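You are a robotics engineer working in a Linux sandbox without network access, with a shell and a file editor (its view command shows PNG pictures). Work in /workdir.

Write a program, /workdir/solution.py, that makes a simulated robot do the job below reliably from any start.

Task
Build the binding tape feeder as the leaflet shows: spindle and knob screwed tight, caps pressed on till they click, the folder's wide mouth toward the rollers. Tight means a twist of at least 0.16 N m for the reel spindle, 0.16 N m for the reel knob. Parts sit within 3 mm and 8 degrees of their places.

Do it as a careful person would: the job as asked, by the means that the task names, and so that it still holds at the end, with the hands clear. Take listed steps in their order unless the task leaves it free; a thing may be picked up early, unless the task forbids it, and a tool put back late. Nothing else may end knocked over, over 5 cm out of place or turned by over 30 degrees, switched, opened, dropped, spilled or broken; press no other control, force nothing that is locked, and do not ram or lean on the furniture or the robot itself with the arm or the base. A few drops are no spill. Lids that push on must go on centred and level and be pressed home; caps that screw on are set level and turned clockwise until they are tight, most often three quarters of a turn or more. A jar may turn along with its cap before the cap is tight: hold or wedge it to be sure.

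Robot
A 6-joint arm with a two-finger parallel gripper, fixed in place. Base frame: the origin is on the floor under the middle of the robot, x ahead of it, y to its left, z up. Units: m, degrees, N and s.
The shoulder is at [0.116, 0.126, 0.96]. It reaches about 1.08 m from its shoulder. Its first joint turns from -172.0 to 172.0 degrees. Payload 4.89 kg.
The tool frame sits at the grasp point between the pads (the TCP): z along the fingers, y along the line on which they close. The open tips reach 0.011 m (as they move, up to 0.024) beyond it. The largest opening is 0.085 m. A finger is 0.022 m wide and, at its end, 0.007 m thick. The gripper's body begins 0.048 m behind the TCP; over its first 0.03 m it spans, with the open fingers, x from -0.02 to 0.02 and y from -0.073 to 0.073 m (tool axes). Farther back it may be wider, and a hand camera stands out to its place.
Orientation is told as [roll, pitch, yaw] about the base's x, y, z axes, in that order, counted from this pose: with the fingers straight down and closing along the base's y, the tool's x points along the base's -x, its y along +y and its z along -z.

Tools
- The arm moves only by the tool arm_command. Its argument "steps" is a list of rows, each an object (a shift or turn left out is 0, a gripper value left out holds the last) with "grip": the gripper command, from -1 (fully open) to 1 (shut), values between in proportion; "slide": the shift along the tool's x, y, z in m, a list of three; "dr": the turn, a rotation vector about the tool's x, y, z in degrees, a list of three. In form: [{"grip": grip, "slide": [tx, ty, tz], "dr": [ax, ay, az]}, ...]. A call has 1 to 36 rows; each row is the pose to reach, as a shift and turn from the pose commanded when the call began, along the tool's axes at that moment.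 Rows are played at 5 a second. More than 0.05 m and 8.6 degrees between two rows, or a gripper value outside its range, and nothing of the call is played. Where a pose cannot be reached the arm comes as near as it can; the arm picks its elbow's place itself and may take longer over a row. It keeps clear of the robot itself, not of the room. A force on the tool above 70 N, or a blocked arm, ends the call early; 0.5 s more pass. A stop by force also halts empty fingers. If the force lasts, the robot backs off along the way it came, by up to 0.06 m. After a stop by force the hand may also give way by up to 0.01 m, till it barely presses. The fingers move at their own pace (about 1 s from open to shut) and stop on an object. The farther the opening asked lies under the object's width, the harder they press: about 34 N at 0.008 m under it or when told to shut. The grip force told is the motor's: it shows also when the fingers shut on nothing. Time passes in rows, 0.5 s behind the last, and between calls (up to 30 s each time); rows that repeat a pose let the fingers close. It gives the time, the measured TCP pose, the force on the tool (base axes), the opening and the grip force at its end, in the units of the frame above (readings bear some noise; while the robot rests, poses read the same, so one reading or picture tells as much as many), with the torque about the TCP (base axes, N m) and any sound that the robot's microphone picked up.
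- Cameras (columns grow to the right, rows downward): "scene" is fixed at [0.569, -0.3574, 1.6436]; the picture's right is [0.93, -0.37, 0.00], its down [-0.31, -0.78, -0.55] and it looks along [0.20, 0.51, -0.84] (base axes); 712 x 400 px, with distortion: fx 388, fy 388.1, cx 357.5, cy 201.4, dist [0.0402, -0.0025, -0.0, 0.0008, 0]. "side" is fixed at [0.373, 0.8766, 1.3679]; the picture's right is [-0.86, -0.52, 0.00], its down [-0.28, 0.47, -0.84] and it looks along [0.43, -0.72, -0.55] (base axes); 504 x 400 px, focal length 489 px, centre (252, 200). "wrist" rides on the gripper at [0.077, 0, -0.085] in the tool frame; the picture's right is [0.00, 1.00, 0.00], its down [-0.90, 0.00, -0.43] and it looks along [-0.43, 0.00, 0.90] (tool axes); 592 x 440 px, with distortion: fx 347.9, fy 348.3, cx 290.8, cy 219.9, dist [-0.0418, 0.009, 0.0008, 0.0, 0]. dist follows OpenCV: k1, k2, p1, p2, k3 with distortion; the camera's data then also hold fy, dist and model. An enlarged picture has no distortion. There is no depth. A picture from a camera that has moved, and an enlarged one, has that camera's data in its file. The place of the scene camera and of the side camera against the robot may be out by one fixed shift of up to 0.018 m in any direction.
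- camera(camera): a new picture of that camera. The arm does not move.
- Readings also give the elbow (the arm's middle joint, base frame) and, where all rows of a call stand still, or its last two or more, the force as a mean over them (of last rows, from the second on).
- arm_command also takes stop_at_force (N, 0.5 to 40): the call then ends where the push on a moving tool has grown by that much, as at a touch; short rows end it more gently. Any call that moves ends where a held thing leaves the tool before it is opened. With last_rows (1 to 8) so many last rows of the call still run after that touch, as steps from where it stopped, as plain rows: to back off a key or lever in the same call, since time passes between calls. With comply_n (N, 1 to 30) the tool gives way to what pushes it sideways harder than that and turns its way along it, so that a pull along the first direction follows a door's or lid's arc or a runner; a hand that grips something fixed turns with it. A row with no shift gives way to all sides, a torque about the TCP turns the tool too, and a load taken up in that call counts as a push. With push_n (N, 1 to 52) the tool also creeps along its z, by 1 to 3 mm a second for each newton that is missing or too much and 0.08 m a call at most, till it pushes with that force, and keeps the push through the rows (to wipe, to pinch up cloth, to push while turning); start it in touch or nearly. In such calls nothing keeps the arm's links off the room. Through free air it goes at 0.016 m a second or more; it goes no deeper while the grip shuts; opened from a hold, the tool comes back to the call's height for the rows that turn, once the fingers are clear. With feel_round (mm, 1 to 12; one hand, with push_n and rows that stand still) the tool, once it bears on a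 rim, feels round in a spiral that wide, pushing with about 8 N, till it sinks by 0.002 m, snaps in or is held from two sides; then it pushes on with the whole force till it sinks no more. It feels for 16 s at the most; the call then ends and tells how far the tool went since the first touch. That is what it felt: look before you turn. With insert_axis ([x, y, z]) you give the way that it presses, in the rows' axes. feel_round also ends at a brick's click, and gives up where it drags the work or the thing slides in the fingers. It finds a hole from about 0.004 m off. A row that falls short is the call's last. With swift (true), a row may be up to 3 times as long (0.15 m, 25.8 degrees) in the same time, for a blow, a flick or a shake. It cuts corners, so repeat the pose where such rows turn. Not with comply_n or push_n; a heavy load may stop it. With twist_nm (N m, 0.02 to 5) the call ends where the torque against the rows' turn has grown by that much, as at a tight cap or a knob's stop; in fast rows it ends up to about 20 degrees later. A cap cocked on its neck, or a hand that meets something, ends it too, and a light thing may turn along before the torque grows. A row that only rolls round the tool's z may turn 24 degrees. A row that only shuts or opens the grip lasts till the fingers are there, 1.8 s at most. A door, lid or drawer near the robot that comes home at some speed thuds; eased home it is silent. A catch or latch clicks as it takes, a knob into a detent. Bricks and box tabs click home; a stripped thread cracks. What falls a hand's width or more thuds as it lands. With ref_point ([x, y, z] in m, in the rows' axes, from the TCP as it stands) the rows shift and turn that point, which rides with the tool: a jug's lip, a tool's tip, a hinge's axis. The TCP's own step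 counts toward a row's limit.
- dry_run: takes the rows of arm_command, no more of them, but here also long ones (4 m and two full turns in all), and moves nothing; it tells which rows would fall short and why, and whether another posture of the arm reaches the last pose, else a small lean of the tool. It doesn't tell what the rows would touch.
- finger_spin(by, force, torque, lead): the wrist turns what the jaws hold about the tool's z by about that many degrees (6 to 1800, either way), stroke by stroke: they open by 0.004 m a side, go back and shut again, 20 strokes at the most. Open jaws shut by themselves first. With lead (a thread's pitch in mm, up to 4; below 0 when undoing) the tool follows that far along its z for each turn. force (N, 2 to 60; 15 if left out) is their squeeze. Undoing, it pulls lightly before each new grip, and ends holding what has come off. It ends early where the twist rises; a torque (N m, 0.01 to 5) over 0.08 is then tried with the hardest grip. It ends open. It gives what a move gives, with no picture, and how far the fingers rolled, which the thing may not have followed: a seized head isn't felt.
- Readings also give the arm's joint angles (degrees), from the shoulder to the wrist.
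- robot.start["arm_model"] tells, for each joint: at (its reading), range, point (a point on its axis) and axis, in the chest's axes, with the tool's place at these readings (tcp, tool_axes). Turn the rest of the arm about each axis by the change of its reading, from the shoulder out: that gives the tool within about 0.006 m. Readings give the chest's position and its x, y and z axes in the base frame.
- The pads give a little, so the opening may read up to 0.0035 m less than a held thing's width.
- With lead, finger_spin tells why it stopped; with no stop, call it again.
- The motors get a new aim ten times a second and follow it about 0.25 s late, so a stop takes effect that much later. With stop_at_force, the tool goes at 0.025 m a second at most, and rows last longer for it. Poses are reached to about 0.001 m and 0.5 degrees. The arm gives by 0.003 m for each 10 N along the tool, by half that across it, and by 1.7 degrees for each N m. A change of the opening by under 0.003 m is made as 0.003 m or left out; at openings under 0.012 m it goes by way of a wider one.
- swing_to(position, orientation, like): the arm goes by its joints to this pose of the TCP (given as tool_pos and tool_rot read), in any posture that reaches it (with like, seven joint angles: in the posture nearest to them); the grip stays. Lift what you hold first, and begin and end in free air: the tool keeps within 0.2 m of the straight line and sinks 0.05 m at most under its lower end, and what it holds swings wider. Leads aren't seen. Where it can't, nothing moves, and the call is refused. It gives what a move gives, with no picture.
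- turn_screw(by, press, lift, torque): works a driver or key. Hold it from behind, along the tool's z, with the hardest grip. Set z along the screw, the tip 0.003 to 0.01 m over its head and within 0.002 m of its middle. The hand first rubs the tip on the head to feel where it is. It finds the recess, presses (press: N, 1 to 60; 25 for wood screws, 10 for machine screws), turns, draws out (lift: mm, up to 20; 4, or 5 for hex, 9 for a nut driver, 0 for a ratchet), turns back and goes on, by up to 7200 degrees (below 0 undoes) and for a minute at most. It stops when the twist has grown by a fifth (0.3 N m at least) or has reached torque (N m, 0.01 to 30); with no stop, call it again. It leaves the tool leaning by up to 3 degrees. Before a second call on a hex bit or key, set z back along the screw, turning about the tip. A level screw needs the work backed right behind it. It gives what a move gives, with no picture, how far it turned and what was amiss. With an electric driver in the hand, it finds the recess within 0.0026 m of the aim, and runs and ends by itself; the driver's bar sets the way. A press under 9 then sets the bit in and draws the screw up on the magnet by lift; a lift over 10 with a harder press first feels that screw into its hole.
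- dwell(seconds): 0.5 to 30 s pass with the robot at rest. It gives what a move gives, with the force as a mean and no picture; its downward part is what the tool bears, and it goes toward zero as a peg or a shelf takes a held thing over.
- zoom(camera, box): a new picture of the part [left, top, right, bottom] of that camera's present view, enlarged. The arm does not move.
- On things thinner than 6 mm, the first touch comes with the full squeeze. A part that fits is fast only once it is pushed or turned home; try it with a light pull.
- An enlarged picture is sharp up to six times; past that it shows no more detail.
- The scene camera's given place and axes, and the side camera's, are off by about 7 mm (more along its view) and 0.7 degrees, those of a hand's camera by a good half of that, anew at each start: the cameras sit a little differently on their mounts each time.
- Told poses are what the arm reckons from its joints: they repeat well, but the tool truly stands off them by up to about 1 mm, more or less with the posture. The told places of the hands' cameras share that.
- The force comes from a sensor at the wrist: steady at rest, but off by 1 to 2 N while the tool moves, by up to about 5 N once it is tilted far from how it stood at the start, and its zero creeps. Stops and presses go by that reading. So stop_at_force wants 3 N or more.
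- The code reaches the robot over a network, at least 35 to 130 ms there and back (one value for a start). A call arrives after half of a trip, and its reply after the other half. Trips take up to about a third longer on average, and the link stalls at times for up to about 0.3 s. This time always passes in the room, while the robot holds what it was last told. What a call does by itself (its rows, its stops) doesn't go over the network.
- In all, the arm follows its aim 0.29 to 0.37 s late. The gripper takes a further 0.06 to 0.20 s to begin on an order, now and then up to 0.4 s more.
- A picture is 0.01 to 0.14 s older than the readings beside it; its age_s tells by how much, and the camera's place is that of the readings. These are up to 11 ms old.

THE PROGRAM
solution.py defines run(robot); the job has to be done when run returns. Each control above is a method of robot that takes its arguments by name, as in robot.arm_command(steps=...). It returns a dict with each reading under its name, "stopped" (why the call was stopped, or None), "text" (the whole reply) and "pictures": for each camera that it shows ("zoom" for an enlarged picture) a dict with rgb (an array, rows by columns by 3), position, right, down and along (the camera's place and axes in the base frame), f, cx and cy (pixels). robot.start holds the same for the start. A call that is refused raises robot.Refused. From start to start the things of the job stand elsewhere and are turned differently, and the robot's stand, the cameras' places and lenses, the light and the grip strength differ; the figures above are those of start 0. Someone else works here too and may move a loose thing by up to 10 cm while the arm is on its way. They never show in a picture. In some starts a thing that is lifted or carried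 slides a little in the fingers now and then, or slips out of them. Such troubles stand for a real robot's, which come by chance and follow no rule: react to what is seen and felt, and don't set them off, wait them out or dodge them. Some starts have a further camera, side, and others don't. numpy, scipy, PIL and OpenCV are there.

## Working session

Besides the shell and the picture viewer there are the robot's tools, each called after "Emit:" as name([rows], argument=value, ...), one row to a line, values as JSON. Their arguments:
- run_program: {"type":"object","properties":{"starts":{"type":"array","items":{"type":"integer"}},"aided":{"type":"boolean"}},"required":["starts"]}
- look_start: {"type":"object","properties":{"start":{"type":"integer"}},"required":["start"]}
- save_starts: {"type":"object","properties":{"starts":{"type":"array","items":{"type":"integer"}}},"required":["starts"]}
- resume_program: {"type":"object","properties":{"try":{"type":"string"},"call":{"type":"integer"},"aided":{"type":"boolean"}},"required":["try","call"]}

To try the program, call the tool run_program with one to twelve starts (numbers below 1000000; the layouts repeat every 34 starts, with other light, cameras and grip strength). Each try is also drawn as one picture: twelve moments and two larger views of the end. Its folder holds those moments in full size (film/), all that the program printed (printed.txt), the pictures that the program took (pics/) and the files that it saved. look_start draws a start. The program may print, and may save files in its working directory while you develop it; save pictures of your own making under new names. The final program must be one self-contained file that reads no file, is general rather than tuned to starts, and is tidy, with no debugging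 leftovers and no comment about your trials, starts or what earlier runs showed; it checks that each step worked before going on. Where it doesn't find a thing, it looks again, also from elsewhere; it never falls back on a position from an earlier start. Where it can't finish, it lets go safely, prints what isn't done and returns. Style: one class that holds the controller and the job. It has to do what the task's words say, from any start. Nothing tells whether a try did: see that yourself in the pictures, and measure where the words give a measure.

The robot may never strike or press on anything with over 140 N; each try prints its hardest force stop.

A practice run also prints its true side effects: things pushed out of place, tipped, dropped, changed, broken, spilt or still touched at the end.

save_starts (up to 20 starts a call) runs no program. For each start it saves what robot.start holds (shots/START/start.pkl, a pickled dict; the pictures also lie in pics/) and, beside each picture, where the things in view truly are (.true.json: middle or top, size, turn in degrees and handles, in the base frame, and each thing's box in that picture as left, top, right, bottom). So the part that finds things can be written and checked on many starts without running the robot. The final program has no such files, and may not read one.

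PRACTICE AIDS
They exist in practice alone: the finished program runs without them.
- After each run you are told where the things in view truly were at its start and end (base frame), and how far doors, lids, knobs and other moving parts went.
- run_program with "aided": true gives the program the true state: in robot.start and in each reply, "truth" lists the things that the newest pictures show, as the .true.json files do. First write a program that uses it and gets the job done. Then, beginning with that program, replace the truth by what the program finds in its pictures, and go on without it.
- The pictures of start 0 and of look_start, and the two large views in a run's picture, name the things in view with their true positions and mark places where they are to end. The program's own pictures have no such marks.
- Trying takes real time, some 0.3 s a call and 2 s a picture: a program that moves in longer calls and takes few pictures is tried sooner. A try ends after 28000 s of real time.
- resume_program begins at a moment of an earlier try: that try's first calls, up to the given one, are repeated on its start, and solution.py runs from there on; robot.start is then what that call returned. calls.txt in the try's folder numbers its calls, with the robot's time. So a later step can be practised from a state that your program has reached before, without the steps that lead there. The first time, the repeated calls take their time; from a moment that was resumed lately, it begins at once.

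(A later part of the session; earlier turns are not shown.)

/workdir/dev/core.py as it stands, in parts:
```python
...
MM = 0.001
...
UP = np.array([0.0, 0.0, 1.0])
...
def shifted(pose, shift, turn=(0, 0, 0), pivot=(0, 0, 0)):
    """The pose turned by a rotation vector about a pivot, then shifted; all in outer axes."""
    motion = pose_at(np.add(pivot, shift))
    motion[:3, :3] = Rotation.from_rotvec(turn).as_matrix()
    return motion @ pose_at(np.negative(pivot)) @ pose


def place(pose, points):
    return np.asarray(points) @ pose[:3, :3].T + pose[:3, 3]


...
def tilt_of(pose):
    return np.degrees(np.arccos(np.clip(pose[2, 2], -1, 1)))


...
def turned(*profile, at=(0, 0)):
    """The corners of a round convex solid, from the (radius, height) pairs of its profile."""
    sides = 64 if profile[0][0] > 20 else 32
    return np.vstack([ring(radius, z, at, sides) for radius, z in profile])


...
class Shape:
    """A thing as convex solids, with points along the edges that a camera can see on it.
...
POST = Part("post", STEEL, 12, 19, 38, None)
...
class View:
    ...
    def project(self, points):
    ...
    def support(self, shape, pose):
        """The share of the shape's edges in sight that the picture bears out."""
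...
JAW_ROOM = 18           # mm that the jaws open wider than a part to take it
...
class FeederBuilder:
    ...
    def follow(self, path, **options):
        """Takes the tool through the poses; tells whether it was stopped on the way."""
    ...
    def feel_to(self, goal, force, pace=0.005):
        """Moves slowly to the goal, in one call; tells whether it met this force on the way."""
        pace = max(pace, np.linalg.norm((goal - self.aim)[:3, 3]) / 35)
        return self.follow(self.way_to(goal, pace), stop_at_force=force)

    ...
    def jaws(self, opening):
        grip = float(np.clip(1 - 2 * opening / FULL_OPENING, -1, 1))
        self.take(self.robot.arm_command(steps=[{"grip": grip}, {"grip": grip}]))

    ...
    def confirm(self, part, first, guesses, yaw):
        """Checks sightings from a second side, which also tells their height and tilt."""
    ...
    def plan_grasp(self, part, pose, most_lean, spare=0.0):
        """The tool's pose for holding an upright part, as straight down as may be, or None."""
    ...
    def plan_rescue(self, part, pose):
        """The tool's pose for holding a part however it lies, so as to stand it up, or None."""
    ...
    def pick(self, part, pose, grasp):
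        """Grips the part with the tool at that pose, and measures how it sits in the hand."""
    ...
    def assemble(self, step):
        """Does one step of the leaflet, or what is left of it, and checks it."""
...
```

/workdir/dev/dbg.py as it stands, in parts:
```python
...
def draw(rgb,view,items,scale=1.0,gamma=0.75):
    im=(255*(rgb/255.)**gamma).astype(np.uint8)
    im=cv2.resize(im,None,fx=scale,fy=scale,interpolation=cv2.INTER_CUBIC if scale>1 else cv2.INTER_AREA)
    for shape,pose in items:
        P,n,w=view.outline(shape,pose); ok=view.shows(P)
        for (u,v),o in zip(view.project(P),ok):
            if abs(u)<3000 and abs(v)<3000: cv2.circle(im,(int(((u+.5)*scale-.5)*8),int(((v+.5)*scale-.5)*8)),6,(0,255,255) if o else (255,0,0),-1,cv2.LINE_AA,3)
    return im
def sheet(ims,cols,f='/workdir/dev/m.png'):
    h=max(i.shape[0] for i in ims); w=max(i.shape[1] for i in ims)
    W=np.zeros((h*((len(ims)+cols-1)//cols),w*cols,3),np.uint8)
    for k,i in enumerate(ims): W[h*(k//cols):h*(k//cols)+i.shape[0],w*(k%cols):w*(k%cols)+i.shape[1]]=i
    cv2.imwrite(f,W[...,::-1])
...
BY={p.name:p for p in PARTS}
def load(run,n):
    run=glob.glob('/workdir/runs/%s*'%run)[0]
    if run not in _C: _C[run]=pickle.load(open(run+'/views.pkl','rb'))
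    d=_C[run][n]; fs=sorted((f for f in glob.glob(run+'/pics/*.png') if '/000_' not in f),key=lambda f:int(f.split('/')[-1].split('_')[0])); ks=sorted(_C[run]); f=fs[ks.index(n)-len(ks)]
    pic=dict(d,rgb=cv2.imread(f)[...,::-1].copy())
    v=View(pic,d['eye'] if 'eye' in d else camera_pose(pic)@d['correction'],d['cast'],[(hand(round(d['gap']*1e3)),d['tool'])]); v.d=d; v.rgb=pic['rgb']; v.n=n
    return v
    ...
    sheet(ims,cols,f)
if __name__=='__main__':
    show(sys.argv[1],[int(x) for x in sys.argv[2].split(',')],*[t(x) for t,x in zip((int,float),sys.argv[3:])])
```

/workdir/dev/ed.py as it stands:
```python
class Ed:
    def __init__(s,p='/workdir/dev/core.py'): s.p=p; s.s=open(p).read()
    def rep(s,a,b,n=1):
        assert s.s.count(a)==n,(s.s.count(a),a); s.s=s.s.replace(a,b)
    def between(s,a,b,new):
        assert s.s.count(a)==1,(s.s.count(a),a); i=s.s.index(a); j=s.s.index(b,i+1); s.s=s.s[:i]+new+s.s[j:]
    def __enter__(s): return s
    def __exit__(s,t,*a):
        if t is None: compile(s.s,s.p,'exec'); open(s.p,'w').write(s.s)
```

```bash
cd /workdir/dev; python3 - <<'E'
from ed import Ed
with Ed() as e:
    e.rep('''        if self.follow(path + [over]) or ((over - goal)[2, 3] > 0 and self.feel_to(goal, 6)):''','''        if self.follow(path + [over]) or ((over - goal)[2, 3] > MM and self.feel_to(goal, 6)):''')
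    e.rep('''* [1, 1, 0])
                self.jaws((POST.width + JAW_ROOM) * MM)
''','''* [1, 1, 0])
''')
    e.rep('''                self.heard = ""
                self.fetch''','''                self.fetch''')
    e.rep('''* MM)
        self.last_seen = None
''','''* MM)
        self.last_seen, self.heard = None, ""
''')
    e.rep("[:3, 3], 0.15, 30 * (-1) ** self.tries)","[:3, 3], yaw=30 * (-1) ** self.tries)")
    e.rep("(tilt_of(pose) % 180 > 0.1)","(0.1 < tilt_of(pose) < 179.9)")
    e.rep('''        self.feel_to(shifted(goal, 0.015 * UP), 5) or self.feel_to(shifted(goal, -0.003 * UP), 5, 0.002)
''','''        self.feel_to(shifted(goal, -3 * MM * UP), 5, 0.003)
''')
E
cat > lg.sh <<'E'
#!/bin/bash
# compact log of a run
grep -v '^   #' /workdir/runs/$1*/log.txt | grep -v '^sightings\|^plan_mount\|^confirm(\|^measure\|^pick.*None\|NOTE stroke False\|^put_back\|^assemble.*None\|NOTE   guess\|^fit_base\|^spot_base\|^assemble.*!!\|^pick.*!!' | sed 's/ up\[0\. 0\. 1\.\]//g; s/^plan_grasp([^>]*>)/grasp/; s/^plan_rescue([^>]*>)/rescue/; s/^NOTE //' | cut -c1-190
E
cat > brief.sh <<'E'
#!/bin/bash
# one block per start: setbacks and extremes
for d in /workdir/runs/$1*; do echo "== $(basename $d): $(grep -c '^assemble.*None' $d/log.txt) steps; $(grep PRINT $d/log.txt | sed 's/PRINT //; s/Setback: //' | tr '\n' ' ' | cut -c1-700)"; grep -A8 Traceback $d/log.txt | tail -4; done
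E
chmod +x brief.sh
```

```text
(no output)
```

Emit:
run_program(starts=[36,40,42,51,38,41])

```text
start 36: the program ran to its end; ended at 1075 s after 557 calls; force stops 0; side effects: none; picture: runs/019_start36/film.png
truly, at the start (base frame, m): feeder base middle [0.869, 0.168, 0.786], turned -100.0 degrees; nylon bush middle [0.781, -0.022, 0.759], turned -90.0 degrees; lower disc middle [0.859, 0.54, 0.767], turned -91.0 degrees; binding tape roll middle [0.757, 0.467, 0.765], turned -91.0 degrees; upper disc middle [0.856, 0.39, 0.762], turned -91.0 degrees; guide roller middle [0.88, -0.163, 0.768], turned -90.0 degrees; guide roller middle [0.88, -0.223, 0.768], turned -90.0 degrees; tape folder middle [0.781, -0.094, 0.779], turned -90.0 degrees; reel spindle middle [0.881, -0.023, 0.792], turned -90.0 degrees; reel knob middle [0.881, -0.093, 0.763], turned -90.0 degrees; roller cap middle [0.78, -0.172, 0.76], turned -90.0 degrees; roller cap middle [0.78, -0.227, 0.76], turned -90.0 degrees
truly, at the end (base frame, m): feeder base middle [0.869, 0.169, 0.786], turned -100.0 degrees; nylon bush middle [0.878, 0.22, 0.783], turned -51.0 degrees; lower disc middle [0.878, 0.22, 0.799], turned -112.0 degrees; binding tape roll middle [0.878, 0.221, 0.8], turned -111.0 degrees; upper disc middle [0.878, 0.22, 0.818], turned -111.0 degrees; guide roller middle [0.89, 0.136, 0.801], turned -120.0 degrees; guide roller middle [0.838, 0.134, 0.801], turned -68.0 degrees; tape folder middle [0.861, 0.082, 0.788], turned -100.0 degrees; reel spindle middle [0.878, 0.22, 0.801], turned 36.0 degrees; reel knob middle [0.878, 0.22, 0.836], turned 49.0 degrees; roller cap middle [0.89, 0.136, 0.82], turned -149.0 degrees; roller cap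 middle [0.838, 0.133, 0.82], turned -64.0 degrees; roller tray middle [0.826, -0.127, 0.756], turned -90.0 degrees; tape feeder leaflet middle [1.135, 0.165, 0.883], turned -90.0 degrees
truly, parts that move: sewing pedal turns from 0 (shut) to 11 (open) degrees: -0 at the start, -0 to -0 on the way, -0 at the end; iron heat dial turns from 0 (shut) to 270 (open) degrees: 0 at the start, 0 to 0 on the way, 0 at the end
Setback: the cap is no longer where it was.
The feeder is built.
sim 1074s real 637s calls 557

start 40: the program ran to its end; ended at 853 s after 460 calls; force stops 0; side effects: none; picture: runs/019_start40/film.png
truly, at the start (base frame, m): feeder base middle [0.949, 0.055, 0.786], turned -86.0 degrees; nylon bush middle [0.816, -0.138, 0.759], turned -87.0 degrees; lower disc middle [0.904, 0.459, 0.767], turned -86.0 degrees; binding tape roll middle [0.809, 0.377, 0.765], turned -86.0 degrees; upper disc middle [0.914, 0.309, 0.762], turned -86.0 degrees; guide roller middle [0.923, -0.274, 0.768], turned -87.0 degrees; guide roller middle [0.926, -0.334, 0.768], turned -87.0 degrees; tape folder middle [0.82, -0.21, 0.779], turned -87.0 degrees; reel spindle middle [0.916, -0.134, 0.792], turned -87.0 degrees; reel knob middle [0.92, -0.204, 0.763], turned -87.0 degrees; roller cap middle [0.823, -0.288, 0.76], turned -87.0 degrees; roller cap middle [0.826, -0.343, 0.76], turned -87.0 degrees
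truly, at the end (base frame, m): feeder base middle [0.92, 0.055, 0.786], turned -96.0 degrees; nylon bush middle [0.925, 0.107, 0.783], turned -53.0 degrees; lower disc middle [0.925, 0.107, 0.799], turned -114.0 degrees; binding tape roll middle [0.925, 0.107, 0.8], turned -111.0 degrees; upper disc middle [0.925, 0.107, 0.818], turned -102.0 degrees; guide roller middle [0.892, 0.018, 0.801], turned -67.0 degrees; guide roller middle [0.943, 0.025, 0.801], turned -104.0 degrees; tape folder middle [0.919, -0.032, 0.788], turned -94.0 degrees; reel spindle middle [0.925, 0.107, 0.801], turned 41.0 degrees; reel knob middle [0.925, 0.107, 0.836], turned 35.0 degrees; roller cap middle [0.892, 0.018, 0.82], turned -58.0 degrees; roller cap middle [0.943, 0.025, 0.82], turned -63.0 degrees; roller tray middle [0.866, -0.241, 0.756], turned -87.0 degrees; tape feeder leaflet middle [1.185, 0.065, 0.883], turned -90.0 degrees
truly, parts that move: sewing pedal turns from 0 (shut) to 11 (open) degrees: -0 at the start, -0 to -0 on the way, -0 at the end; iron heat dial turns from 0 (shut) to 270 (open) degrees: 0 at the start, 0 to 0 on the way, 0 at the end
Setback: the roller is no longer where it was.
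The feeder is built.
sim 853s real 520s calls 460

start 42: the program ran to its end; ended at 974 s after 497 calls; force stops 0; side effects: none; picture: runs/019_start42/film.png
truly, at the start (base frame, m): feeder base middle [0.939, 0.221, 0.786], turned -95.0 degrees; nylon bush middle [0.834, 0.027, 0.759], turned -90.0 degrees; lower disc middle [0.92, 0.58, 0.767], turned -90.0 degrees; binding tape roll middle [0.82, 0.506, 0.765], turned -90.0 degrees; upper disc middle [0.919, 0.43, 0.762], turned -90.0 degrees; guide roller middle [0.934, -0.113, 0.768], turned -90.0 degrees; guide roller middle [0.934, -0.173, 0.768], turned -90.0 degrees; tape folder middle [0.834, -0.045, 0.779], turned -90.0 degrees; reel spindle middle [0.934, 0.027, 0.792], turned -90.0 degrees; reel knob middle [0.934, -0.043, 0.763], turned -90.0 degrees; roller cap middle [0.834, -0.123, 0.76], turned -90.0 degrees; roller cap middle [0.834, -0.178, 0.76], turned -90.0 degrees
truly, at the end (base frame, m): feeder base middle [0.885, 0.237, 0.786], turned -114.0 degrees; nylon bush middle [0.906, 0.284, 0.783], turned -41.0 degrees; lower disc middle [0.907, 0.285, 0.799], turned -121.0 degrees; binding tape roll middle [0.906, 0.284, 0.8], turned -120.0 degrees; upper disc middle [0.906, 0.284, 0.818], turned -109.0 degrees; guide roller middle [0.898, 0.201, 0.801], turned -22.0 degrees; guide roller middle [0.847, 0.21, 0.801], turned -63.0 degrees; tape folder middle [0.858, 0.154, 0.788], turned -112.0 degrees; reel spindle middle [0.907, 0.284, 0.801], turned 39.0 degrees; reel knob middle [0.907, 0.284, 0.836], turned 33.0 degrees; roller cap middle [0.847, 0.21, 0.82], turned -62.0 degrees; roller cap middle [0.898, 0.201, 0.82], turned -63.0 degrees; roller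 tray middle [0.879, -0.078, 0.756], turned -90.0 degrees; reel tray middle [0.88, 0.505, 0.756], turned -90.0 degrees; tape feeder leaflet middle [1.185, 0.215, 0.883], turned -90.0 degrees
truly, parts that move: sewing pedal turns from 0 (shut) to 11 (open) degrees: -0 at the start, -0 to -0 on the way, -0 at the end; iron heat dial turns from 0 (shut) to 270 (open) degrees: 0 at the start, 0 to 0 on the way, 0 at the end
The feeder is built.
sim 974s real 561s calls 497

start 51: the program ran to its end; ended at 946 s after 466 calls; force stops 0; side effects: none; picture: runs/019_start51/film.png
truly, at the start (base frame, m): feeder base middle [0.789, 0.274, 0.786], turned -86.0 degrees; nylon bush middle [0.67, 0.075, 0.759], turned -86.0 degrees; lower disc middle [0.77, 0.63, 0.767], turned -90.0 degrees; binding tape roll middle [0.67, 0.555, 0.765], turned -90.0 degrees; upper disc middle [0.77, 0.48, 0.762], turned -90.0 degrees; guide roller middle [0.78, -0.057, 0.768], turned -86.0 degrees; guide roller middle [0.785, -0.117, 0.768], turned -86.0 degrees; tape folder middle [0.675, 0.003, 0.779], turned -86.0 degrees; reel spindle middle [0.769, 0.083, 0.792], turned -86.0 degrees; reel knob middle [0.775, 0.013, 0.763], turned -86.0 degrees; roller cap middle [0.681, -0.075, 0.76], turned -86.0 degrees; roller cap middle [0.685, -0.13, 0.76], turned -86.0 degrees; reel tray middle [0.73, 0.555, 0.756], turned -90.0 degrees
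truly, at the end (base frame, m): feeder base middle [0.789, 0.274, 0.786], turned -86.0 degrees; nylon bush middle [0.785, 0.327, 0.783], turned -57.0 degrees; lower disc middle [0.785, 0.326, 0.799], turned -98.0 degrees; binding tape roll middle [0.785, 0.326, 0.8], turned -99.0 degrees; upper disc middle [0.785, 0.327, 0.818], turned -100.0 degrees; guide roller middle [0.817, 0.248, 0.801], turned -94.0 degrees; guide roller middle [0.768, 0.232, 0.801], turned -63.0 degrees; tape folder middle [0.804, 0.188, 0.788], turned -86.0 degrees; reel spindle middle [0.785, 0.326, 0.801], turned 40.0 degrees; reel knob middle [0.785, 0.326, 0.836], turned 61.0 degrees; roller cap middle [0.768, 0.233, 0.82], turned -61.0 degrees; roller cap middle [0.817, 0.248, 0.82], turned -55.0 degrees; roller tray middle [0.723, -0.026, 0.756], turned -86.0 degrees; tape feeder leaflet middle [1.035, 0.265, 0.883], turned -90.0 degrees; reel tray middle [0.73, 0.555, 0.756], turned -90.0 degrees
truly, parts that move: sewing pedal turns from 0 (shut) to 11 (open) degrees: -0 at the start, -0 to -0 on the way, -0 at the end; iron heat dial turns from 0 (shut) to 270 (open) degrees: 0 at the start, 0 to 0 on the way, 0 at the end
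Setback: the folder has slid in the fingers.
The feeder is built.
sim 946s real 612s calls 466

start 38: the program ran to its end; ended at 844 s after 447 calls; force stops 0; side effects: none; picture: runs/019_start38/film.png
truly, at the start (base frame, m): feeder base middle [0.917, 0.112, 0.786], turned -81.0 degrees; nylon bush middle [0.832, -0.081, 0.759], turned -89.0 degrees; lower disc middle [0.91, 0.496, 0.767], turned -89.0 degrees; binding tape roll middle [0.812, 0.419, 0.765], turned -89.0 degrees; upper disc middle [0.914, 0.346, 0.762], turned -89.0 degrees; guide roller middle [0.934, -0.219, 0.768], turned -89.0 degrees; guide roller middle [0.935, -0.279, 0.768], turned -89.0 degrees; tape folder middle [0.833, -0.153, 0.779], turned -89.0 degrees; reel spindle middle [0.932, -0.079, 0.792], turned -89.0 degrees; reel knob middle [0.933, -0.149, 0.763], turned -89.0 degrees; roller cap middle [0.834, -0.231, 0.76], turned -89.0 degrees; roller cap middle [0.835, -0.286, 0.76], turned -89.0 degrees; roller tray middle [0.879, -0.185, 0.756], turned -89.0 degrees
truly, at the end (base frame, m): feeder base middle [0.917, 0.112, 0.786], turned -81.0 degrees; nylon bush middle [0.909, 0.163, 0.783], turned -43.0 degrees; lower disc middle [0.909, 0.163, 0.799], turned -111.0 degrees; binding tape roll middle [0.909, 0.163, 0.8], turned -100.0 degrees; upper disc middle [0.909, 0.163, 0.818], turned -101.0 degrees; guide roller middle [0.9, 0.068, 0.801], turned -79.0 degrees; guide roller middle [0.947, 0.088, 0.801], turned -89.0 degrees; tape folder middle [0.939, 0.027, 0.788], turned -79.0 degrees; reel spindle middle [0.909, 0.163, 0.801], turned 34.0 degrees; reel knob middle [0.909, 0.163, 0.836], turned 40.0 degrees; roller cap middle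 [0.899, 0.068, 0.82], turned -62.0 degrees; roller cap middle [0.947, 0.088, 0.82], turned -66.0 degrees; roller tray middle [0.879, -0.185, 0.756], turned -89.0 degrees; tape feeder leaflet middle [1.185, 0.115, 0.883], turned -90.0 degrees
truly, parts that move: sewing pedal turns from 0 (shut) to 11 (open) degrees: -0 at the start, -0 to -0 on the way, -0 at the end; iron heat dial turns from 0 (shut) to 270 (open) degrees: 0 at the start, 0 to 0 on the way, 0 at the end
Setback: the folder has slid in the fingers.
The feeder is built.
sim 844s real 540s calls 447

start 41: the program ran to its end; ended at 902 s after 482 calls; force stops 0; side effects: none; picture: runs/019_start41/film.png
truly, at the start (base frame, m): feeder base middle [0.954, 0.16, 0.786], turned -97.0 degrees; nylon bush middle [0.821, -0.018, 0.759], turned -90.0 degrees; lower disc middle [0.9, 0.531, 0.767], turned -91.0 degrees; binding tape roll middle [0.799, 0.458, 0.765], turned -91.0 degrees; upper disc middle [0.898, 0.381, 0.762], turned -91.0 degrees; guide roller middle [0.922, -0.157, 0.768], turned -90.0 degrees; guide roller middle [0.922, -0.217, 0.768], turned -90.0 degrees; tape folder middle [0.821, -0.09, 0.779], turned -90.0 degrees; reel spindle middle [0.921, -0.017, 0.792], turned -90.0 degrees; reel knob middle [0.921, -0.087, 0.763], turned -90.0 degrees; roller cap middle [0.822, -0.168, 0.76], turned -90.0 degrees; roller cap middle [0.822, -0.223, 0.76], turned -90.0 degrees; roller tray middle [0.866, -0.122, 0.756], turned -90.0 degrees
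truly, at the end (base frame, m): feeder base middle [0.905, 0.172, 0.786], turned -116.0 degrees; nylon bush middle [0.928, 0.22, 0.783], turned -43.0 degrees; lower disc middle [0.928, 0.219, 0.799], turned -106.0 degrees; binding tape roll middle [0.928, 0.219, 0.8], turned -105.0 degrees; upper disc middle [0.928, 0.219, 0.818], turned -106.0 degrees; guide roller middle [0.866, 0.147, 0.801], turned -77.0 degrees; guide roller middle [0.917, 0.136, 0.801], turned -24.0 degrees; tape folder middle [0.875, 0.09, 0.788], turned -114.0 degrees; reel spindle middle [0.928, 0.219, 0.801], turned 40.0 degrees; reel knob middle [0.928, 0.219, 0.836], turned 44.0 degrees; roller cap middle [0.917, 0.136, 0.82], turned -58.0 degrees; roller cap middle [0.867, 0.147, 0.82], turned -56.0 degrees; roller tray middle [0.866, -0.122, 0.756], turned -90.0 degrees; tape feeder leaflet middle [1.185, 0.165, 0.883], turned -90.0 degrees; reel tray middle [0.859, 0.457, 0.756], turned -91.0 degrees
truly, parts that move: sewing pedal turns from 0 (shut) to 11 (open) degrees: -0 at the start, -0 to -0 on the way, -0 at the end; iron heat dial turns from 0 (shut) to 270 (open) degrees: 0 at the start, 0 to 0 on the way, 0 at the end
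Setback: the roller is no longer where it was.
The feeder is built.
sim 902s real 536s calls 482
```

```bash
cd /workdir; for s in 51 38; do dev/lg.sh 019_start$s | grep -B3 -A22 'has slid' | grep -v '^find\|^plan_set\|^survey' | head -24; done; grep -h 'NOTE tight' -A1 runs/019*/log.txt | grep -v '^   #\|^--' | cut -c1-200; grep -h 'NOTE confirmed' runs/019*/log.txt | awk '{print $3}' | sort -n | head -12 | tr '\n' ' '; echo;  grep -h 'NOTE on post' runs/019*/log.txt | awk '{print $4}' | sort -n | head -16 | tr '\n' ' '
```

```text
grasp -> <[674.3   5.3 784.8] yaw94.1 up[ 0.  0. -1.]>  [0.0s]
in hand [ 0.18  0.32 29.04] 0.753
hold 0.753 0.695 [-0.11  0.64 -0.  ]
PRINT Setback: the folder has slid in the fingers.
set down <[729.3 -64.9 784. ] yaw165.0 up[ 0.  0. -1.]> 0.1
on post 0.0598 [-0.    0.01 10.98] 0.114
confirmed 0.688
grasp -> <[731.6 -65.6 784.6] yaw164.8 up[ 0.  0. -1.]>  [0.0s]
in hand [ 0.09  0.29 29.24] 0.767
hold 0.767 0.763 [ 0.12 -0.04 -0.  ]
lower True 0.302 [ 0.11 -0.04] (-0.1,-0.1,0.1) None
on post 0.869 [0.1  0.03 0.99] -0.166
PRINT The feeder is built.
grasp -> <[ 833.3 -151.7  786.3] yaw91.0 up[ 0.  0. -1.]>  [0.0s]
in hand [ 0.05  0.07 28.87] 0.747
hold 0.747 0.656 [ 0.31  0.52 -0.  ]
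PRINT Setback: the folder has slid in the fingers.
set down <[ 883.1 -225.4  785.7] yaw150.0 up[ 0.  0. -1.]> 0.141
on post 0.0584 [-0.04 -0.07 14.17] 2.17
confirmed 0.72
grasp -> <[ 884.7 -225.8  786.5] yaw149.8 up[ 0.  0. -1.]>  [0.0s]
in hand [ 0.79 -0.09 28.91] 0.683
hold 0.683 0.703 [-0.01  0.   -0.  ]
lower True 0.54 [-0.48 -0.09] (-0.8,-0.5,1.5) None
on post 0.841 [-0.01 -0.05  0.73] 1.88
PRINT The feeder is built.
NOTE tight 0 [0.   0.   0.16 0.17 0.21 0.21 0.2  0.18 0.15 0.14 0.11 0.11 0.09 0.03 0.04 0.08 0.15 0.19 0.19 0.24 0.27 0.23 0.22 0.15 0.19 0.15 0.16 0.14 0.14 0.13 0.1  0.11 0.11 0.11 0.09 0.12 0.09 0
 0.19 0.22 0.23 0.21 0.17 0.21 0.18 0.14 0.11 0.06 0.08]
NOTE tight 0.01 [0.   0.   0.22 0.2  0.16 0.14 0.12 0.11 0.09 0.03 0.16 0.23 0.27 0.28]
NOTE tight 0.01 [0.   0.   0.27 0.28]
NOTE tight 0.02 [0.   0.   0.21 0.22 0.25 0.24 0.29 0.28]
NOTE tight -0.01 [0.   0.   0.24 0.26 0.29]
NOTE tight -0.01 [0.   0.   0.05 0.09 0.09 0.12 0.14 0.05 0.15 0.17 0.2  0.21 0.22 0.25 0.22 0.28 0.28]
NOTE tight 0 [0.   0.   0.21 0.23 0.25 0.23 0.22 0.17 0.16 0.15 0.12 0.1  0.09 0.02 0.07 0.14 0.19 0.28 0.32]
NOTE tight 0.02 [0.   0.   0.18 0.19 0.2  0.18 0.18 0.15 0.14 0.07 0.02 0.02 0.21 0.2  0.25 0.26]
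NOTE tight -0.02 [0.   0.   0.2  0.23 0.23 0.24 0.19 0.16 0.14 0.13 0.11 0.09 0.05 0.05 0.08 0.16 0.25 0.26]
NOTE tight -0.01 [0.   0.   0.15 0.15 0.15 0.15 0.19 0.2  0.16 0.14 0.11 0.09 0.06 0.03 0.07 0.19 0.23 0.23 0.28 0.19 0.12 0.24 0.16 0.27 0.26]
NOTE tight 0.01 [0.   0.   0.2  0.22 0.18 0.2  0.27 0.26]
NOTE tight -0.01 [0.   0.   0.3  0.32]
0.391 0.394 0.45 0.473 0.476 0.501 0.638 0.688 0.713 0.72 0.721 0.723 
0.0191 0.0584 0.0598 0.147 0.192 0.732 0.744 0.752 0.773 0.777 0.779 0.796 0.798 0.828 0.841 0.847 
```

```bash
cd /workdir; for f in runs/019*/log.txt; do grep -n -B60 'NOTE confirmed 0.[3456]' $f | grep 'sightings\|NOTE confirmed 0.[3456]\|^[0-9]*-confirm' | sed 's/ up\[0\. 0\. 1\.\]//g' | cut -c1-330; done | tail -32
```

```text
347-confirm(upper disc,V182) -> <[769.7 480.2 755.3] yaw0.4>  [0.2s]
387-sightings(V207,knob) -> ((0.753,<[776.5  11.8 749.9] yaw1.0>),(0.745,<[ 779.1 -117.6  756.6] yaw5.3>))  [0.4s]
402:NOTE confirmed 0.638
702-sightings(V388,folder) -> ()  [3.7s]
703-sightings(V388,folder) -> ((0.655,<[921.7 552.  754.8] yaw-84.6 up[-0.43 -0.14  0.89]>),(0.609,<[926.  528.  754.7] yaw-91.5 up[-0.56  0.04  0.83]>),(0.702,<[923.2 541.3 753.8] yaw-89.8 up[-0.46 -0.    0.89]>),(0.624,<[929.8 571.8 753.3] yaw-91.0 up[-0.45  0.04  0.89]>),(0.559,<[943.8 453.5 753.9] yaw-97.0 up[-0.51  0.16  0.
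742:NOTE confirmed 0.476
743-confirm(folder,V388) -> None  [2.5s]
758:NOTE confirmed 0.473
759-confirm(folder,V388) -> None  [1.0s]
786:NOTE confirmed 0.394
787-confirm(folder,V388) -> None  [1.9s]
790-sightings(V396,folder) -> ((0.515,<[913.2 587.9 750.4] yaw-85.9>),(0.626,<[932.4 404.2 750.4] yaw-91.3>))  [4.6s]
805:NOTE confirmed 0.501
806-confirm(folder,V396) -> None  [0.9s]
821:NOTE confirmed 0.391
822-confirm(folder,V396) -> None  [0.9s]
825-sightings(V402,folder) -> ((0.573,<[930.6 442.7 749.5] yaw92.5>))  [5.8s]
840:NOTE confirmed 0.45
979:NOTE confirmed 0.688
```

```bash
cd /workdir; grep -n 'sightings(V[0-9]*,folder)\|sightings(V[0-9]*,knob)' runs/019*/log.txt | sed 's/ up\[[^]]*\]//g; s/runs.019_//; s/.log.txt//' | grep -v '> ()' | cut -c1-250 | head -50; grep -n 'V207,knob' -A16 runs/019_start51/log.txt | sed 's/ up\[0\. 0\. 1\.\]//g'| cut -c1-150
```

```text
start36:78:sightings(V21,knob) -> ((0.949,<[882.2 -92.7 752.6] yaw1.9>))  [0.1s]
start36:84:sightings(V21,folder) -> ((0.798,<[780.8 -92.2 754. ] yaw-90.4>),(0.575,<[780.5 -93.7 755.5] yaw89.1>))  [2.9s]
start36:436:sightings(V254,knob) -> ((0.763,<[882.  -93.7 752.1] yaw-2.9>))  [0.4s]
start36:748:sightings(V442,folder) -> ((0.83,<[780.7 -92.3 754.6] yaw-90.3>),(0.532,<[780.6 -94.1 755.4] yaw84.6>))  [2.5s]
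start36:942:sightings(V531,folder) -> ((0.731,<[780.6 -91.7 755.6] yaw-90.1>))  [2.3s]
start38:74:sightings(V21,knob) -> ((0.936,<[ 935.2 -150.5  753.2] yaw0.2>))  [0.1s]
start38:80:sightings(V21,folder) -> ((0.831,<[ 833.1 -151.7  756.3] yaw-89.3>),(0.534,<[ 833.2 -154.1  756.9] yaw83.4>))  [3.1s]
start38:379:sightings(V203,knob) -> ((0.787,<[ 933.7 -150.7  754.6] yaw0.8>))  [0.4s]
start38:684:sightings(V388,folder) -> ((0.791,<[ 832.9 -151.3  757.7] yaw-88.8>),(0.526,<[ 833.  -155.3  757.6] yaw91.8>))  [1.9s]
start38:743:sightings(V414,folder) -> ((0.45,<[723.7 424.3 752.1] yaw-89.9>))  [1.5s]
start38:744:sightings(V416,folder) -> ((0.753,<[ 884.5 -225.9  756.5] yaw-31.2>))  [2.5s]
start38:754:sightings(V421,folder) -> ((0.693,<[ 884.3 -225.9  758. ] yaw-29.9>),(0.504,<[ 887.8 -228.   758. ] yaw150.8>))  [2.7s]
start38:755:sightings(V421,folder) -> ((0.502,<[ 894.3 -212.7  759.4] yaw-36.2>),(0.456,<[ 890.5 -233.7  760.2] yaw-38.8>))  [22.4s]
start40:74:sightings(V21,knob) -> ((0.936,<[ 921.  -204.   751.2] yaw-1.1>))  [0.1s]
start40:80:sightings(V21,folder) -> ((0.814,<[ 818.8 -208.5  754.3] yaw-87.3>),(0.481,<[ 819.5 -210.1  754.5] yaw83.4>),(0.516,<[ 998.9 -180.2  748.9] yaw-91.2>))  [2.8s]
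start40:405:sightings(V216,knob) -> ((0.839,<[ 920.  -205.   751.3] yaw1.1>))  [0.4s]
start40:573:sightings(V327,folder) -> ((0.819,<[ 818.9 -208.5  754.1] yaw-87.7>),(0.565,<[ 818.9 -212.3  754.4] yaw92.9>),(0.477,<[ 997.9 -179.3  749.6] yaw-91.4>))  [2.9s]
start40:784:sightings(V434,folder) -> ((0.746,<[ 818.9 -207.9  755.2] yaw-86.2>),(0.492,<[ 819.2 -212.   755. ] yaw93.5>))  [2.5s]
start41:82:sightings(V21,knob) -> ((0.938,<[923.1 -86.9 751.9] yaw1.4>))  [0.1s]
start41:88:sightings(V21,folder) -> ((0.784,<[820.9 -87.6 755.7] yaw-90.0>))  [3.2s]
start41:89:sightings(V23,folder) -> ((0.544,<[867.3 624.  750.9] yaw10.3>))  [2.6s]
start41:450:sightings(V240,knob) -> ((0.737,<[922.5 -88.1 752.1] yaw1.5>))  [0.4s]
start41:616:sightings(V349,folder) -> ((0.789,<[820.5 -87.9 755.3] yaw-89.8>),(0.463,<[820.6 -89.9 756.6] yaw81.2>))  [2.8s]
start41:827:sightings(V456,folder) -> ((0.732,<[820.8 -86.7 756.6] yaw-88.5>))  [2.9s]
start42:78:sightings(V21,knob) -> ((0.943,<[935.2 -42.  752.8] yaw0.7>))  [0.1s]
start42:84:sightings(V21,folder) -> ((0.837,<[833.7 -42.  754.6] yaw-89.8>),(0.661,<[833.6 -45.9 755.3] yaw90.3>))  [2.4s]
start42:85:sightings(V23,folder) -> ((0.537,<[1056.3  490.6  750.4] yaw-90.7>),(0.573,<[1056.3  479.2  750.3] yaw-93.1>),(0.493,<[1056.5  480.   750.2] yaw90.2>))  [1.9s]
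start42:501:sightings(V268,knob) -> ((0.791,<[934.8 -42.9 752.5] yaw-0.8>))  [0.3s]
start42:825:sightings(V470,folder) -> ((0.707,<[833.9 -42.  755.5] yaw-90.1>),(0.489,<[833.5 -45.6 756.4] yaw90.8>))  [2.0s]
start51:78:sightings(V21,knob) -> ((0.918,<[776.9  13.8 750.3] yaw-0.8>))  [0.1s]
start51:84:sightings(V21,folder) -> ((0.717,<[674.3   5.4 755.5] yaw-84.8>))  [2.6s]
start51:85:sightings(V23,folder) -> ((0.727,<[908.  558.  749.7] yaw-91.0>))  [1.8s]
start51:387:sightings(V207,knob) -> ((0.753,<[776.5  11.8 749.9] yaw1.0>),(0.745,<[ 779.1 -117.6  756.6] yaw5.3>))  [0.4s]
start51:703:sightings(V388,folder) -> ((0.655,<[921.7 552.  754.8] yaw-84.6>),(0.609,<[926.  528.  754.7] yaw-91.5>),(0.702,<[923.2 541.3 753.8] yaw-89.8>),(0.624,<[929.8 571.8 753.3] yaw-91.0>),(0.559,<[943.8 453.5 753.9] yaw-97.0>),(0.494,<[943.  4
start51:790:sightings(V396,folder) -> ((0.515,<[913.2 587.9 750.4] yaw-85.9>),(0.626,<[932.4 404.2 750.4] yaw-91.3>))  [4.6s]
start51:825:sightings(V402,folder) -> ((0.573,<[930.6 442.7 749.5] yaw92.5>))  [5.8s]
start51:844:sightings(V406,folder) -> ((0.697,<[674.    5.6 756.1] yaw-85.8>),(0.535,<[674.2   2.  755.5] yaw94.2>))  [4.1s]
start51:904:sightings(V433,folder) -> ((0.704,<[730.4 -64.9 755. ] yaw-16.1>),(0.56,<[735.5 -66.6 755. ] yaw162.5>),(0.459,<[742.2 -68.5 754.9] yaw-11.6>))  [2.3s]
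start51:915:sightings(V440,folder) -> ((0.663,<[730.6 -65.9 756.6] yaw-14.9>),(0.505,<[734.9 -67.  755.9] yaw165.3>))  [2.4s]
start51:916:sightings(V440,folder) -> ((0.459,<[737.1 -72.4 758.6] yaw-21.8>),(0.493,<[736.9 -53.1 758.4] yaw-26.8>),(0.601,<[730.4 -67.8 756.2] yaw-13.4>))  [19.4s]
387:sightings(V207,knob) -> ((0.753,<[776.5  11.8 749.9] yaw1.0>),(0.745,<[ 779.1 -117.6  756.6] yaw5.3>))  [0.4s]
388-   #208 t394 arm_c n13  pos[0.7563, -0.0026, 0.8835] rot[0.1, -0.1, 40.5] F[0.0, 0.1, -1.0] T[-0.02, 0.0, 0.01] gap85.1/0  
389-   #209 view f1427
390-NOTE   guess 0 0 0.616 <[775.   13.7 754. ] yaw0.7>
391-NOTE   guess 0 8 0.699 <[775.3  13.9 754.4] yaw1.9 up[-0.08 -0.06  1.  ]>
392-NOTE   guess -7 0 0.581 <[777.1  11.2 747.8] yaw2.8>
393-NOTE   guess -7 8 0.616 <[777.3  11.1 748.1] yaw-0.5 up[-0.04  0.03  1.  ]>
394-NOTE   guess 9 0 0.638 <[774.9  13.6 754.3] yaw0.6>
395-NOTE   guess 9 8 0.708 <[775.2  13.8 754.6] yaw1.6 up[-0.08 -0.04  1.  ]>
396-NOTE   guess 20 0 0.288 <[771.1  18.8 764.4] yaw-0.5>
397-NOTE   guess 20 8 0.373 <[772.7  15.1 766.4] yaw0.9 up[-0.31  0.33  0.89]>
398-NOTE   guess 35 0 0.162 <[766.2  22.7 777.3] yaw5.4>
399-NOTE   guess 35 8 0.248 <[768.2  21.4 778.4] yaw0.1 up[-0.24  0.18  0.96]>
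400-NOTE   guess 50 0 0.145 <[755.7  27.9 801.6] yaw-0.3>
401-NOTE   guess 50 8 0.114 <[755.4  28.  801. ] yaw-1.8 up[0.03 0.03 1.  ]>
402-NOTE confirmed 0.638
403-confirm(knob,V207) -> <[774.9  13.6 754.3] yaw0.6>  [0.6s]
```

```bash
cd /workdir/dev; cat > parts.py <<'E'
from dbg import *
import re
def views_of(run,name,kinds=('hover','grip','hold','conf','post')):
    """numbers of the zoomed views of a part in a run"""
    d=glob.glob('/workdir/runs/%s*'%run)[0]; out=[]; last=None; k=0
    V=pickle.load(open(d+'/views.pkl','rb'))
    for n,v in V.items():
        if v['f']>420 and v['fits'] and v['fits'][-1][0]==name: out.append(n)
    return out
if __name__=='__main__':
    ims=[]
    for run in sys.argv[2:]:
        for n in views_of(run,sys.argv[1]):
            v=load(run,n); sh=BY[sys.argv[1]].shape
            p=max((f[2] for f in v.d['fits']),key=lambda p:v.support(sh,p))
            im=draw(v.rgb,v,[(sh,p)],1.0,0.5); c=v.project(place(p,sh.corners)); lo=np.maximum(c.min(0)-15,0).astype(int); hi=(c.max(0)+15).astype(int)
            im=im[lo[1]:hi[1],lo[0]:hi[0]]; s=380/max(im.shape[:2]); im=cv2.resize(im,None,fx=s,fy=s,interpolation=cv2.INTER_CUBIC)
            cv2.putText(im,'%d %.2f'%(n,v.support(sh,p)),(5,20),0,.6,(255,255,0),2); ims.append(im)
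    sheet(ims[:10],5)
E
python3 parts.py knob 019_start51 019_start40; cp m.png m2.png; python3 parts.py folder 019_start38
```

```text
(no output)
```

View /workdir/dev/m2.png

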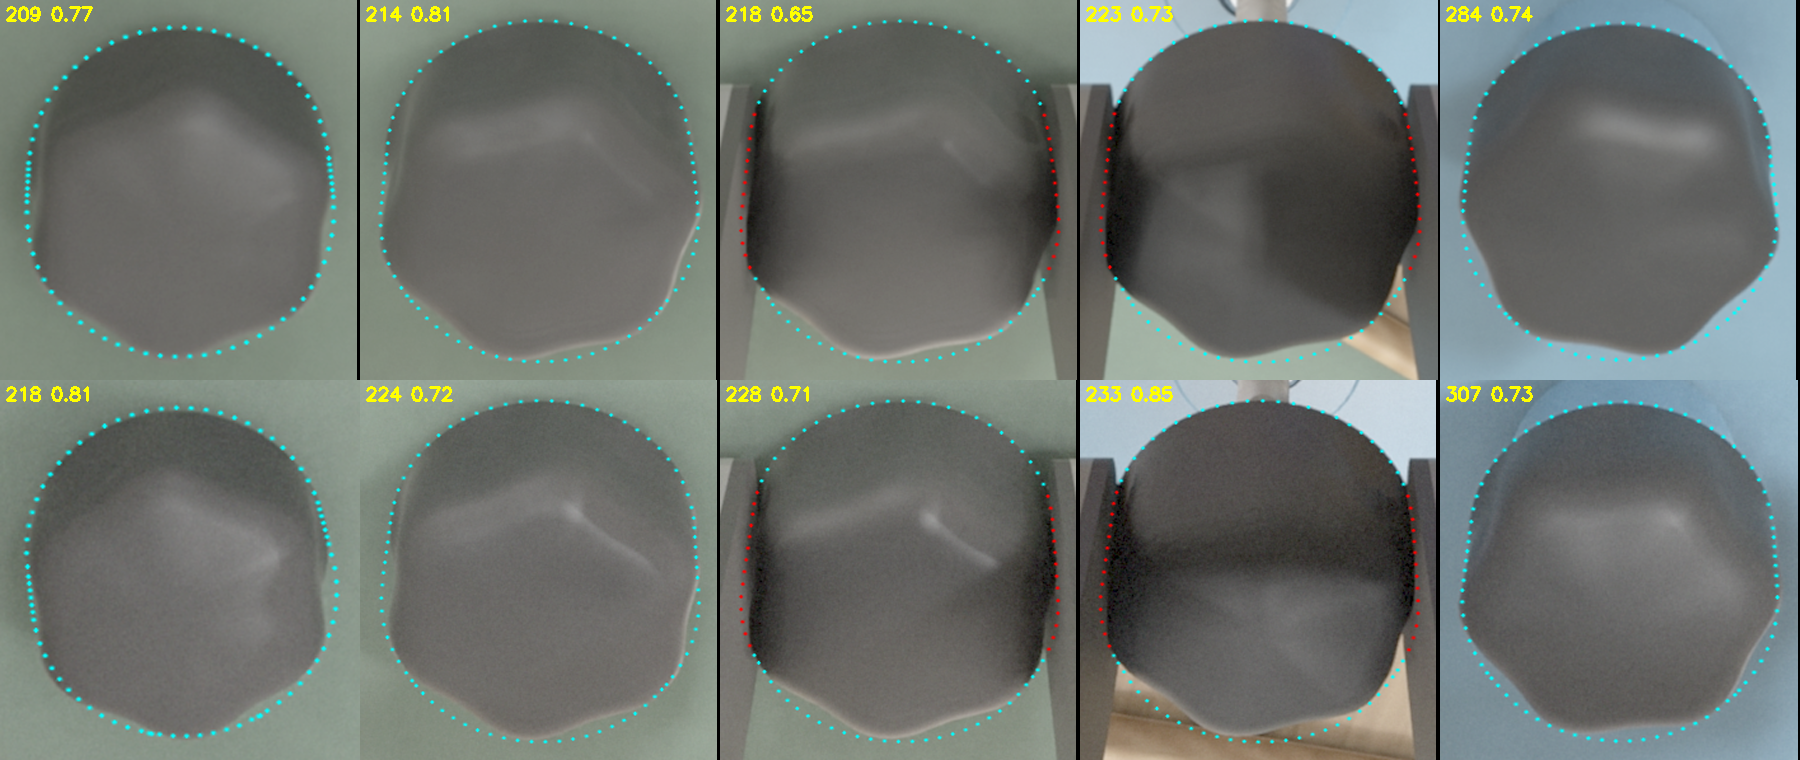

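View /workdir/dev/m.png

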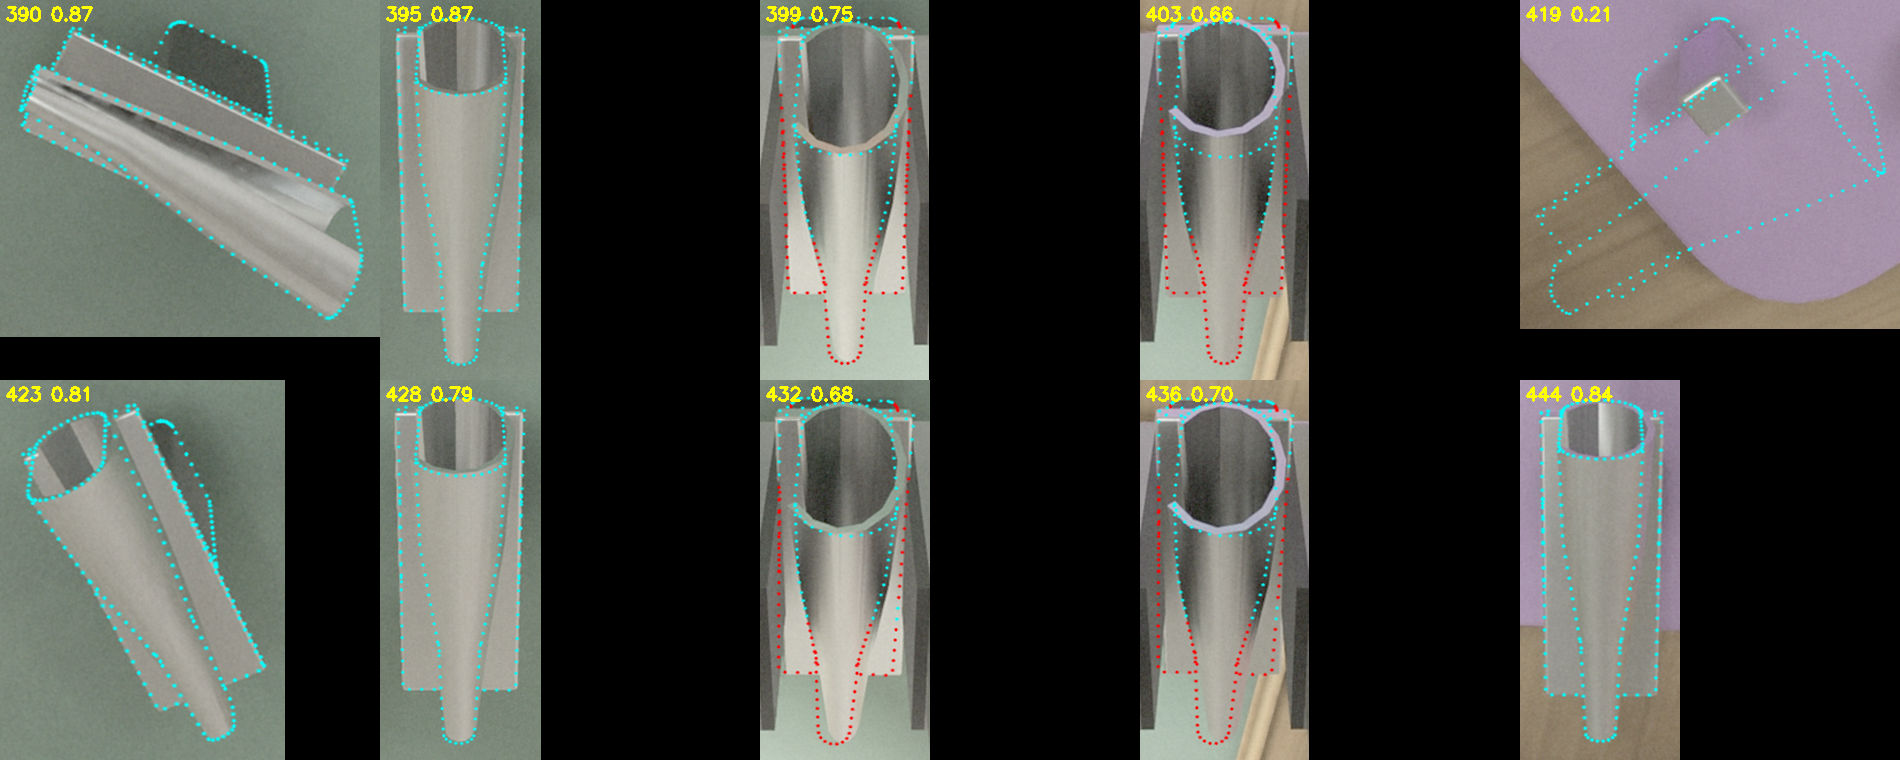

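```bash
cd /workdir/dev; cat > t2.py <<'E'
from parts import *
data=[]
for run in sorted(glob.glob('/workdir/runs/019*')+glob.glob('/workdir/runs/018_start4[4678]')):
    run=run.split('/')[-1]
    for n in views_of(run,'knob')[:2]:
        v=load(run,n); sh=KNOB.shape
        p=max((f[2] for f in v.d['fits'] if f[2][2,2]>.9999),key=lambda p:v.support(sh,p)).copy()
        ray=p[:3,3]-v.eye[:3,3]; z=v.d['base'][2,3]+.005; p[:3,3]+=ray*(z-p[2,3])/ray[2]
        data.append((v,p))
print(len(data))
def ev(prof):
    sh=Shape([turned(*prof)]); S=[];Z=[]
    for v,p in data:
        q=fit([v],sh,p,(2,2,0,0,0,0),(2,1,.6)); S.append(v.support(sh,q))
        r=fit([v],sh,q,(3,3,5,0,0,0),(1,.6,.6,.6)); Z.append((r-q)[2,3]*1e3)
    return np.mean(S),np.min(S),np.mean(Z),np.std(Z)
for prof in [((14, 0), (14.9, 1), (14.5, 13.5), (13.3, 16), (9, 17)),
 ((14, 0), (14.9, 1), (14.1, 13.5), (12.9, 16), (9, 17)),
 ((14, 0), (14.8, 1), (14.2, 13.5), (12.6, 16), (9, 17)),
 ((14, 0), (14.7, 1), (14.2, 13.5), (12.9, 16), (9, 17)),
 ((14, 0), (14.7, 1), (14.0, 13.5), (12.5, 16), (9, 17)),
 ((14.2, 0), (14.9, 0.8), (14.3, 12.5), (12.4, 16), (9, 17)),
 ((13.8, 0), (14.6, 1), (14.4, 13), (12.5, 16), (9, 17)),
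 ((13.6, 0), (14.5, 1), (14.2, 13), (12.5, 16), (9, 17)),
 ((14, 0), (14.9, 1), (14.0, 12.5), (12.3, 16), (9, 17))]:
    print(prof,np.round(ev(prof),3))
E
python3 t2.py
```

```text
20
((14, 0), (14.9, 1), (14.5, 13.5), (13.3, 16), (9, 17)) [ 0.78  0.72 -1.57  0.71]
((14, 0), (14.9, 1), (14.1, 13.5), (12.9, 16), (9, 17)) [ 0.85  0.8  -0.05  0.95]
((14, 0), (14.8, 1), (14.2, 13.5), (12.6, 16), (9, 17)) [0.87 0.81 1.   0.9 ]
((14, 0), (14.7, 1), (14.2, 13.5), (12.9, 16), (9, 17)) [0.87 0.8  0.96 1.04]
((14, 0), (14.7, 1), (14.0, 13.5), (12.5, 16), (9, 17)) [0.85 0.78 2.17 1.27]
((14.2, 0), (14.9, 0.8), (14.3, 12.5), (12.4, 16), (9, 17)) [0.88 0.8  1.1  0.98]
((13.8, 0), (14.6, 1), (14.4, 13), (12.5, 16), (9, 17)) [0.86 0.8  1.99 0.98]
((13.6, 0), (14.5, 1), (14.2, 13), (12.5, 16), (9, 17)) [0.83 0.78 3.14 1.38]
((14, 0), (14.9, 1), (14.0, 12.5), (12.3, 16), (9, 17)) [0.86 0.78 1.4  1.05]
```

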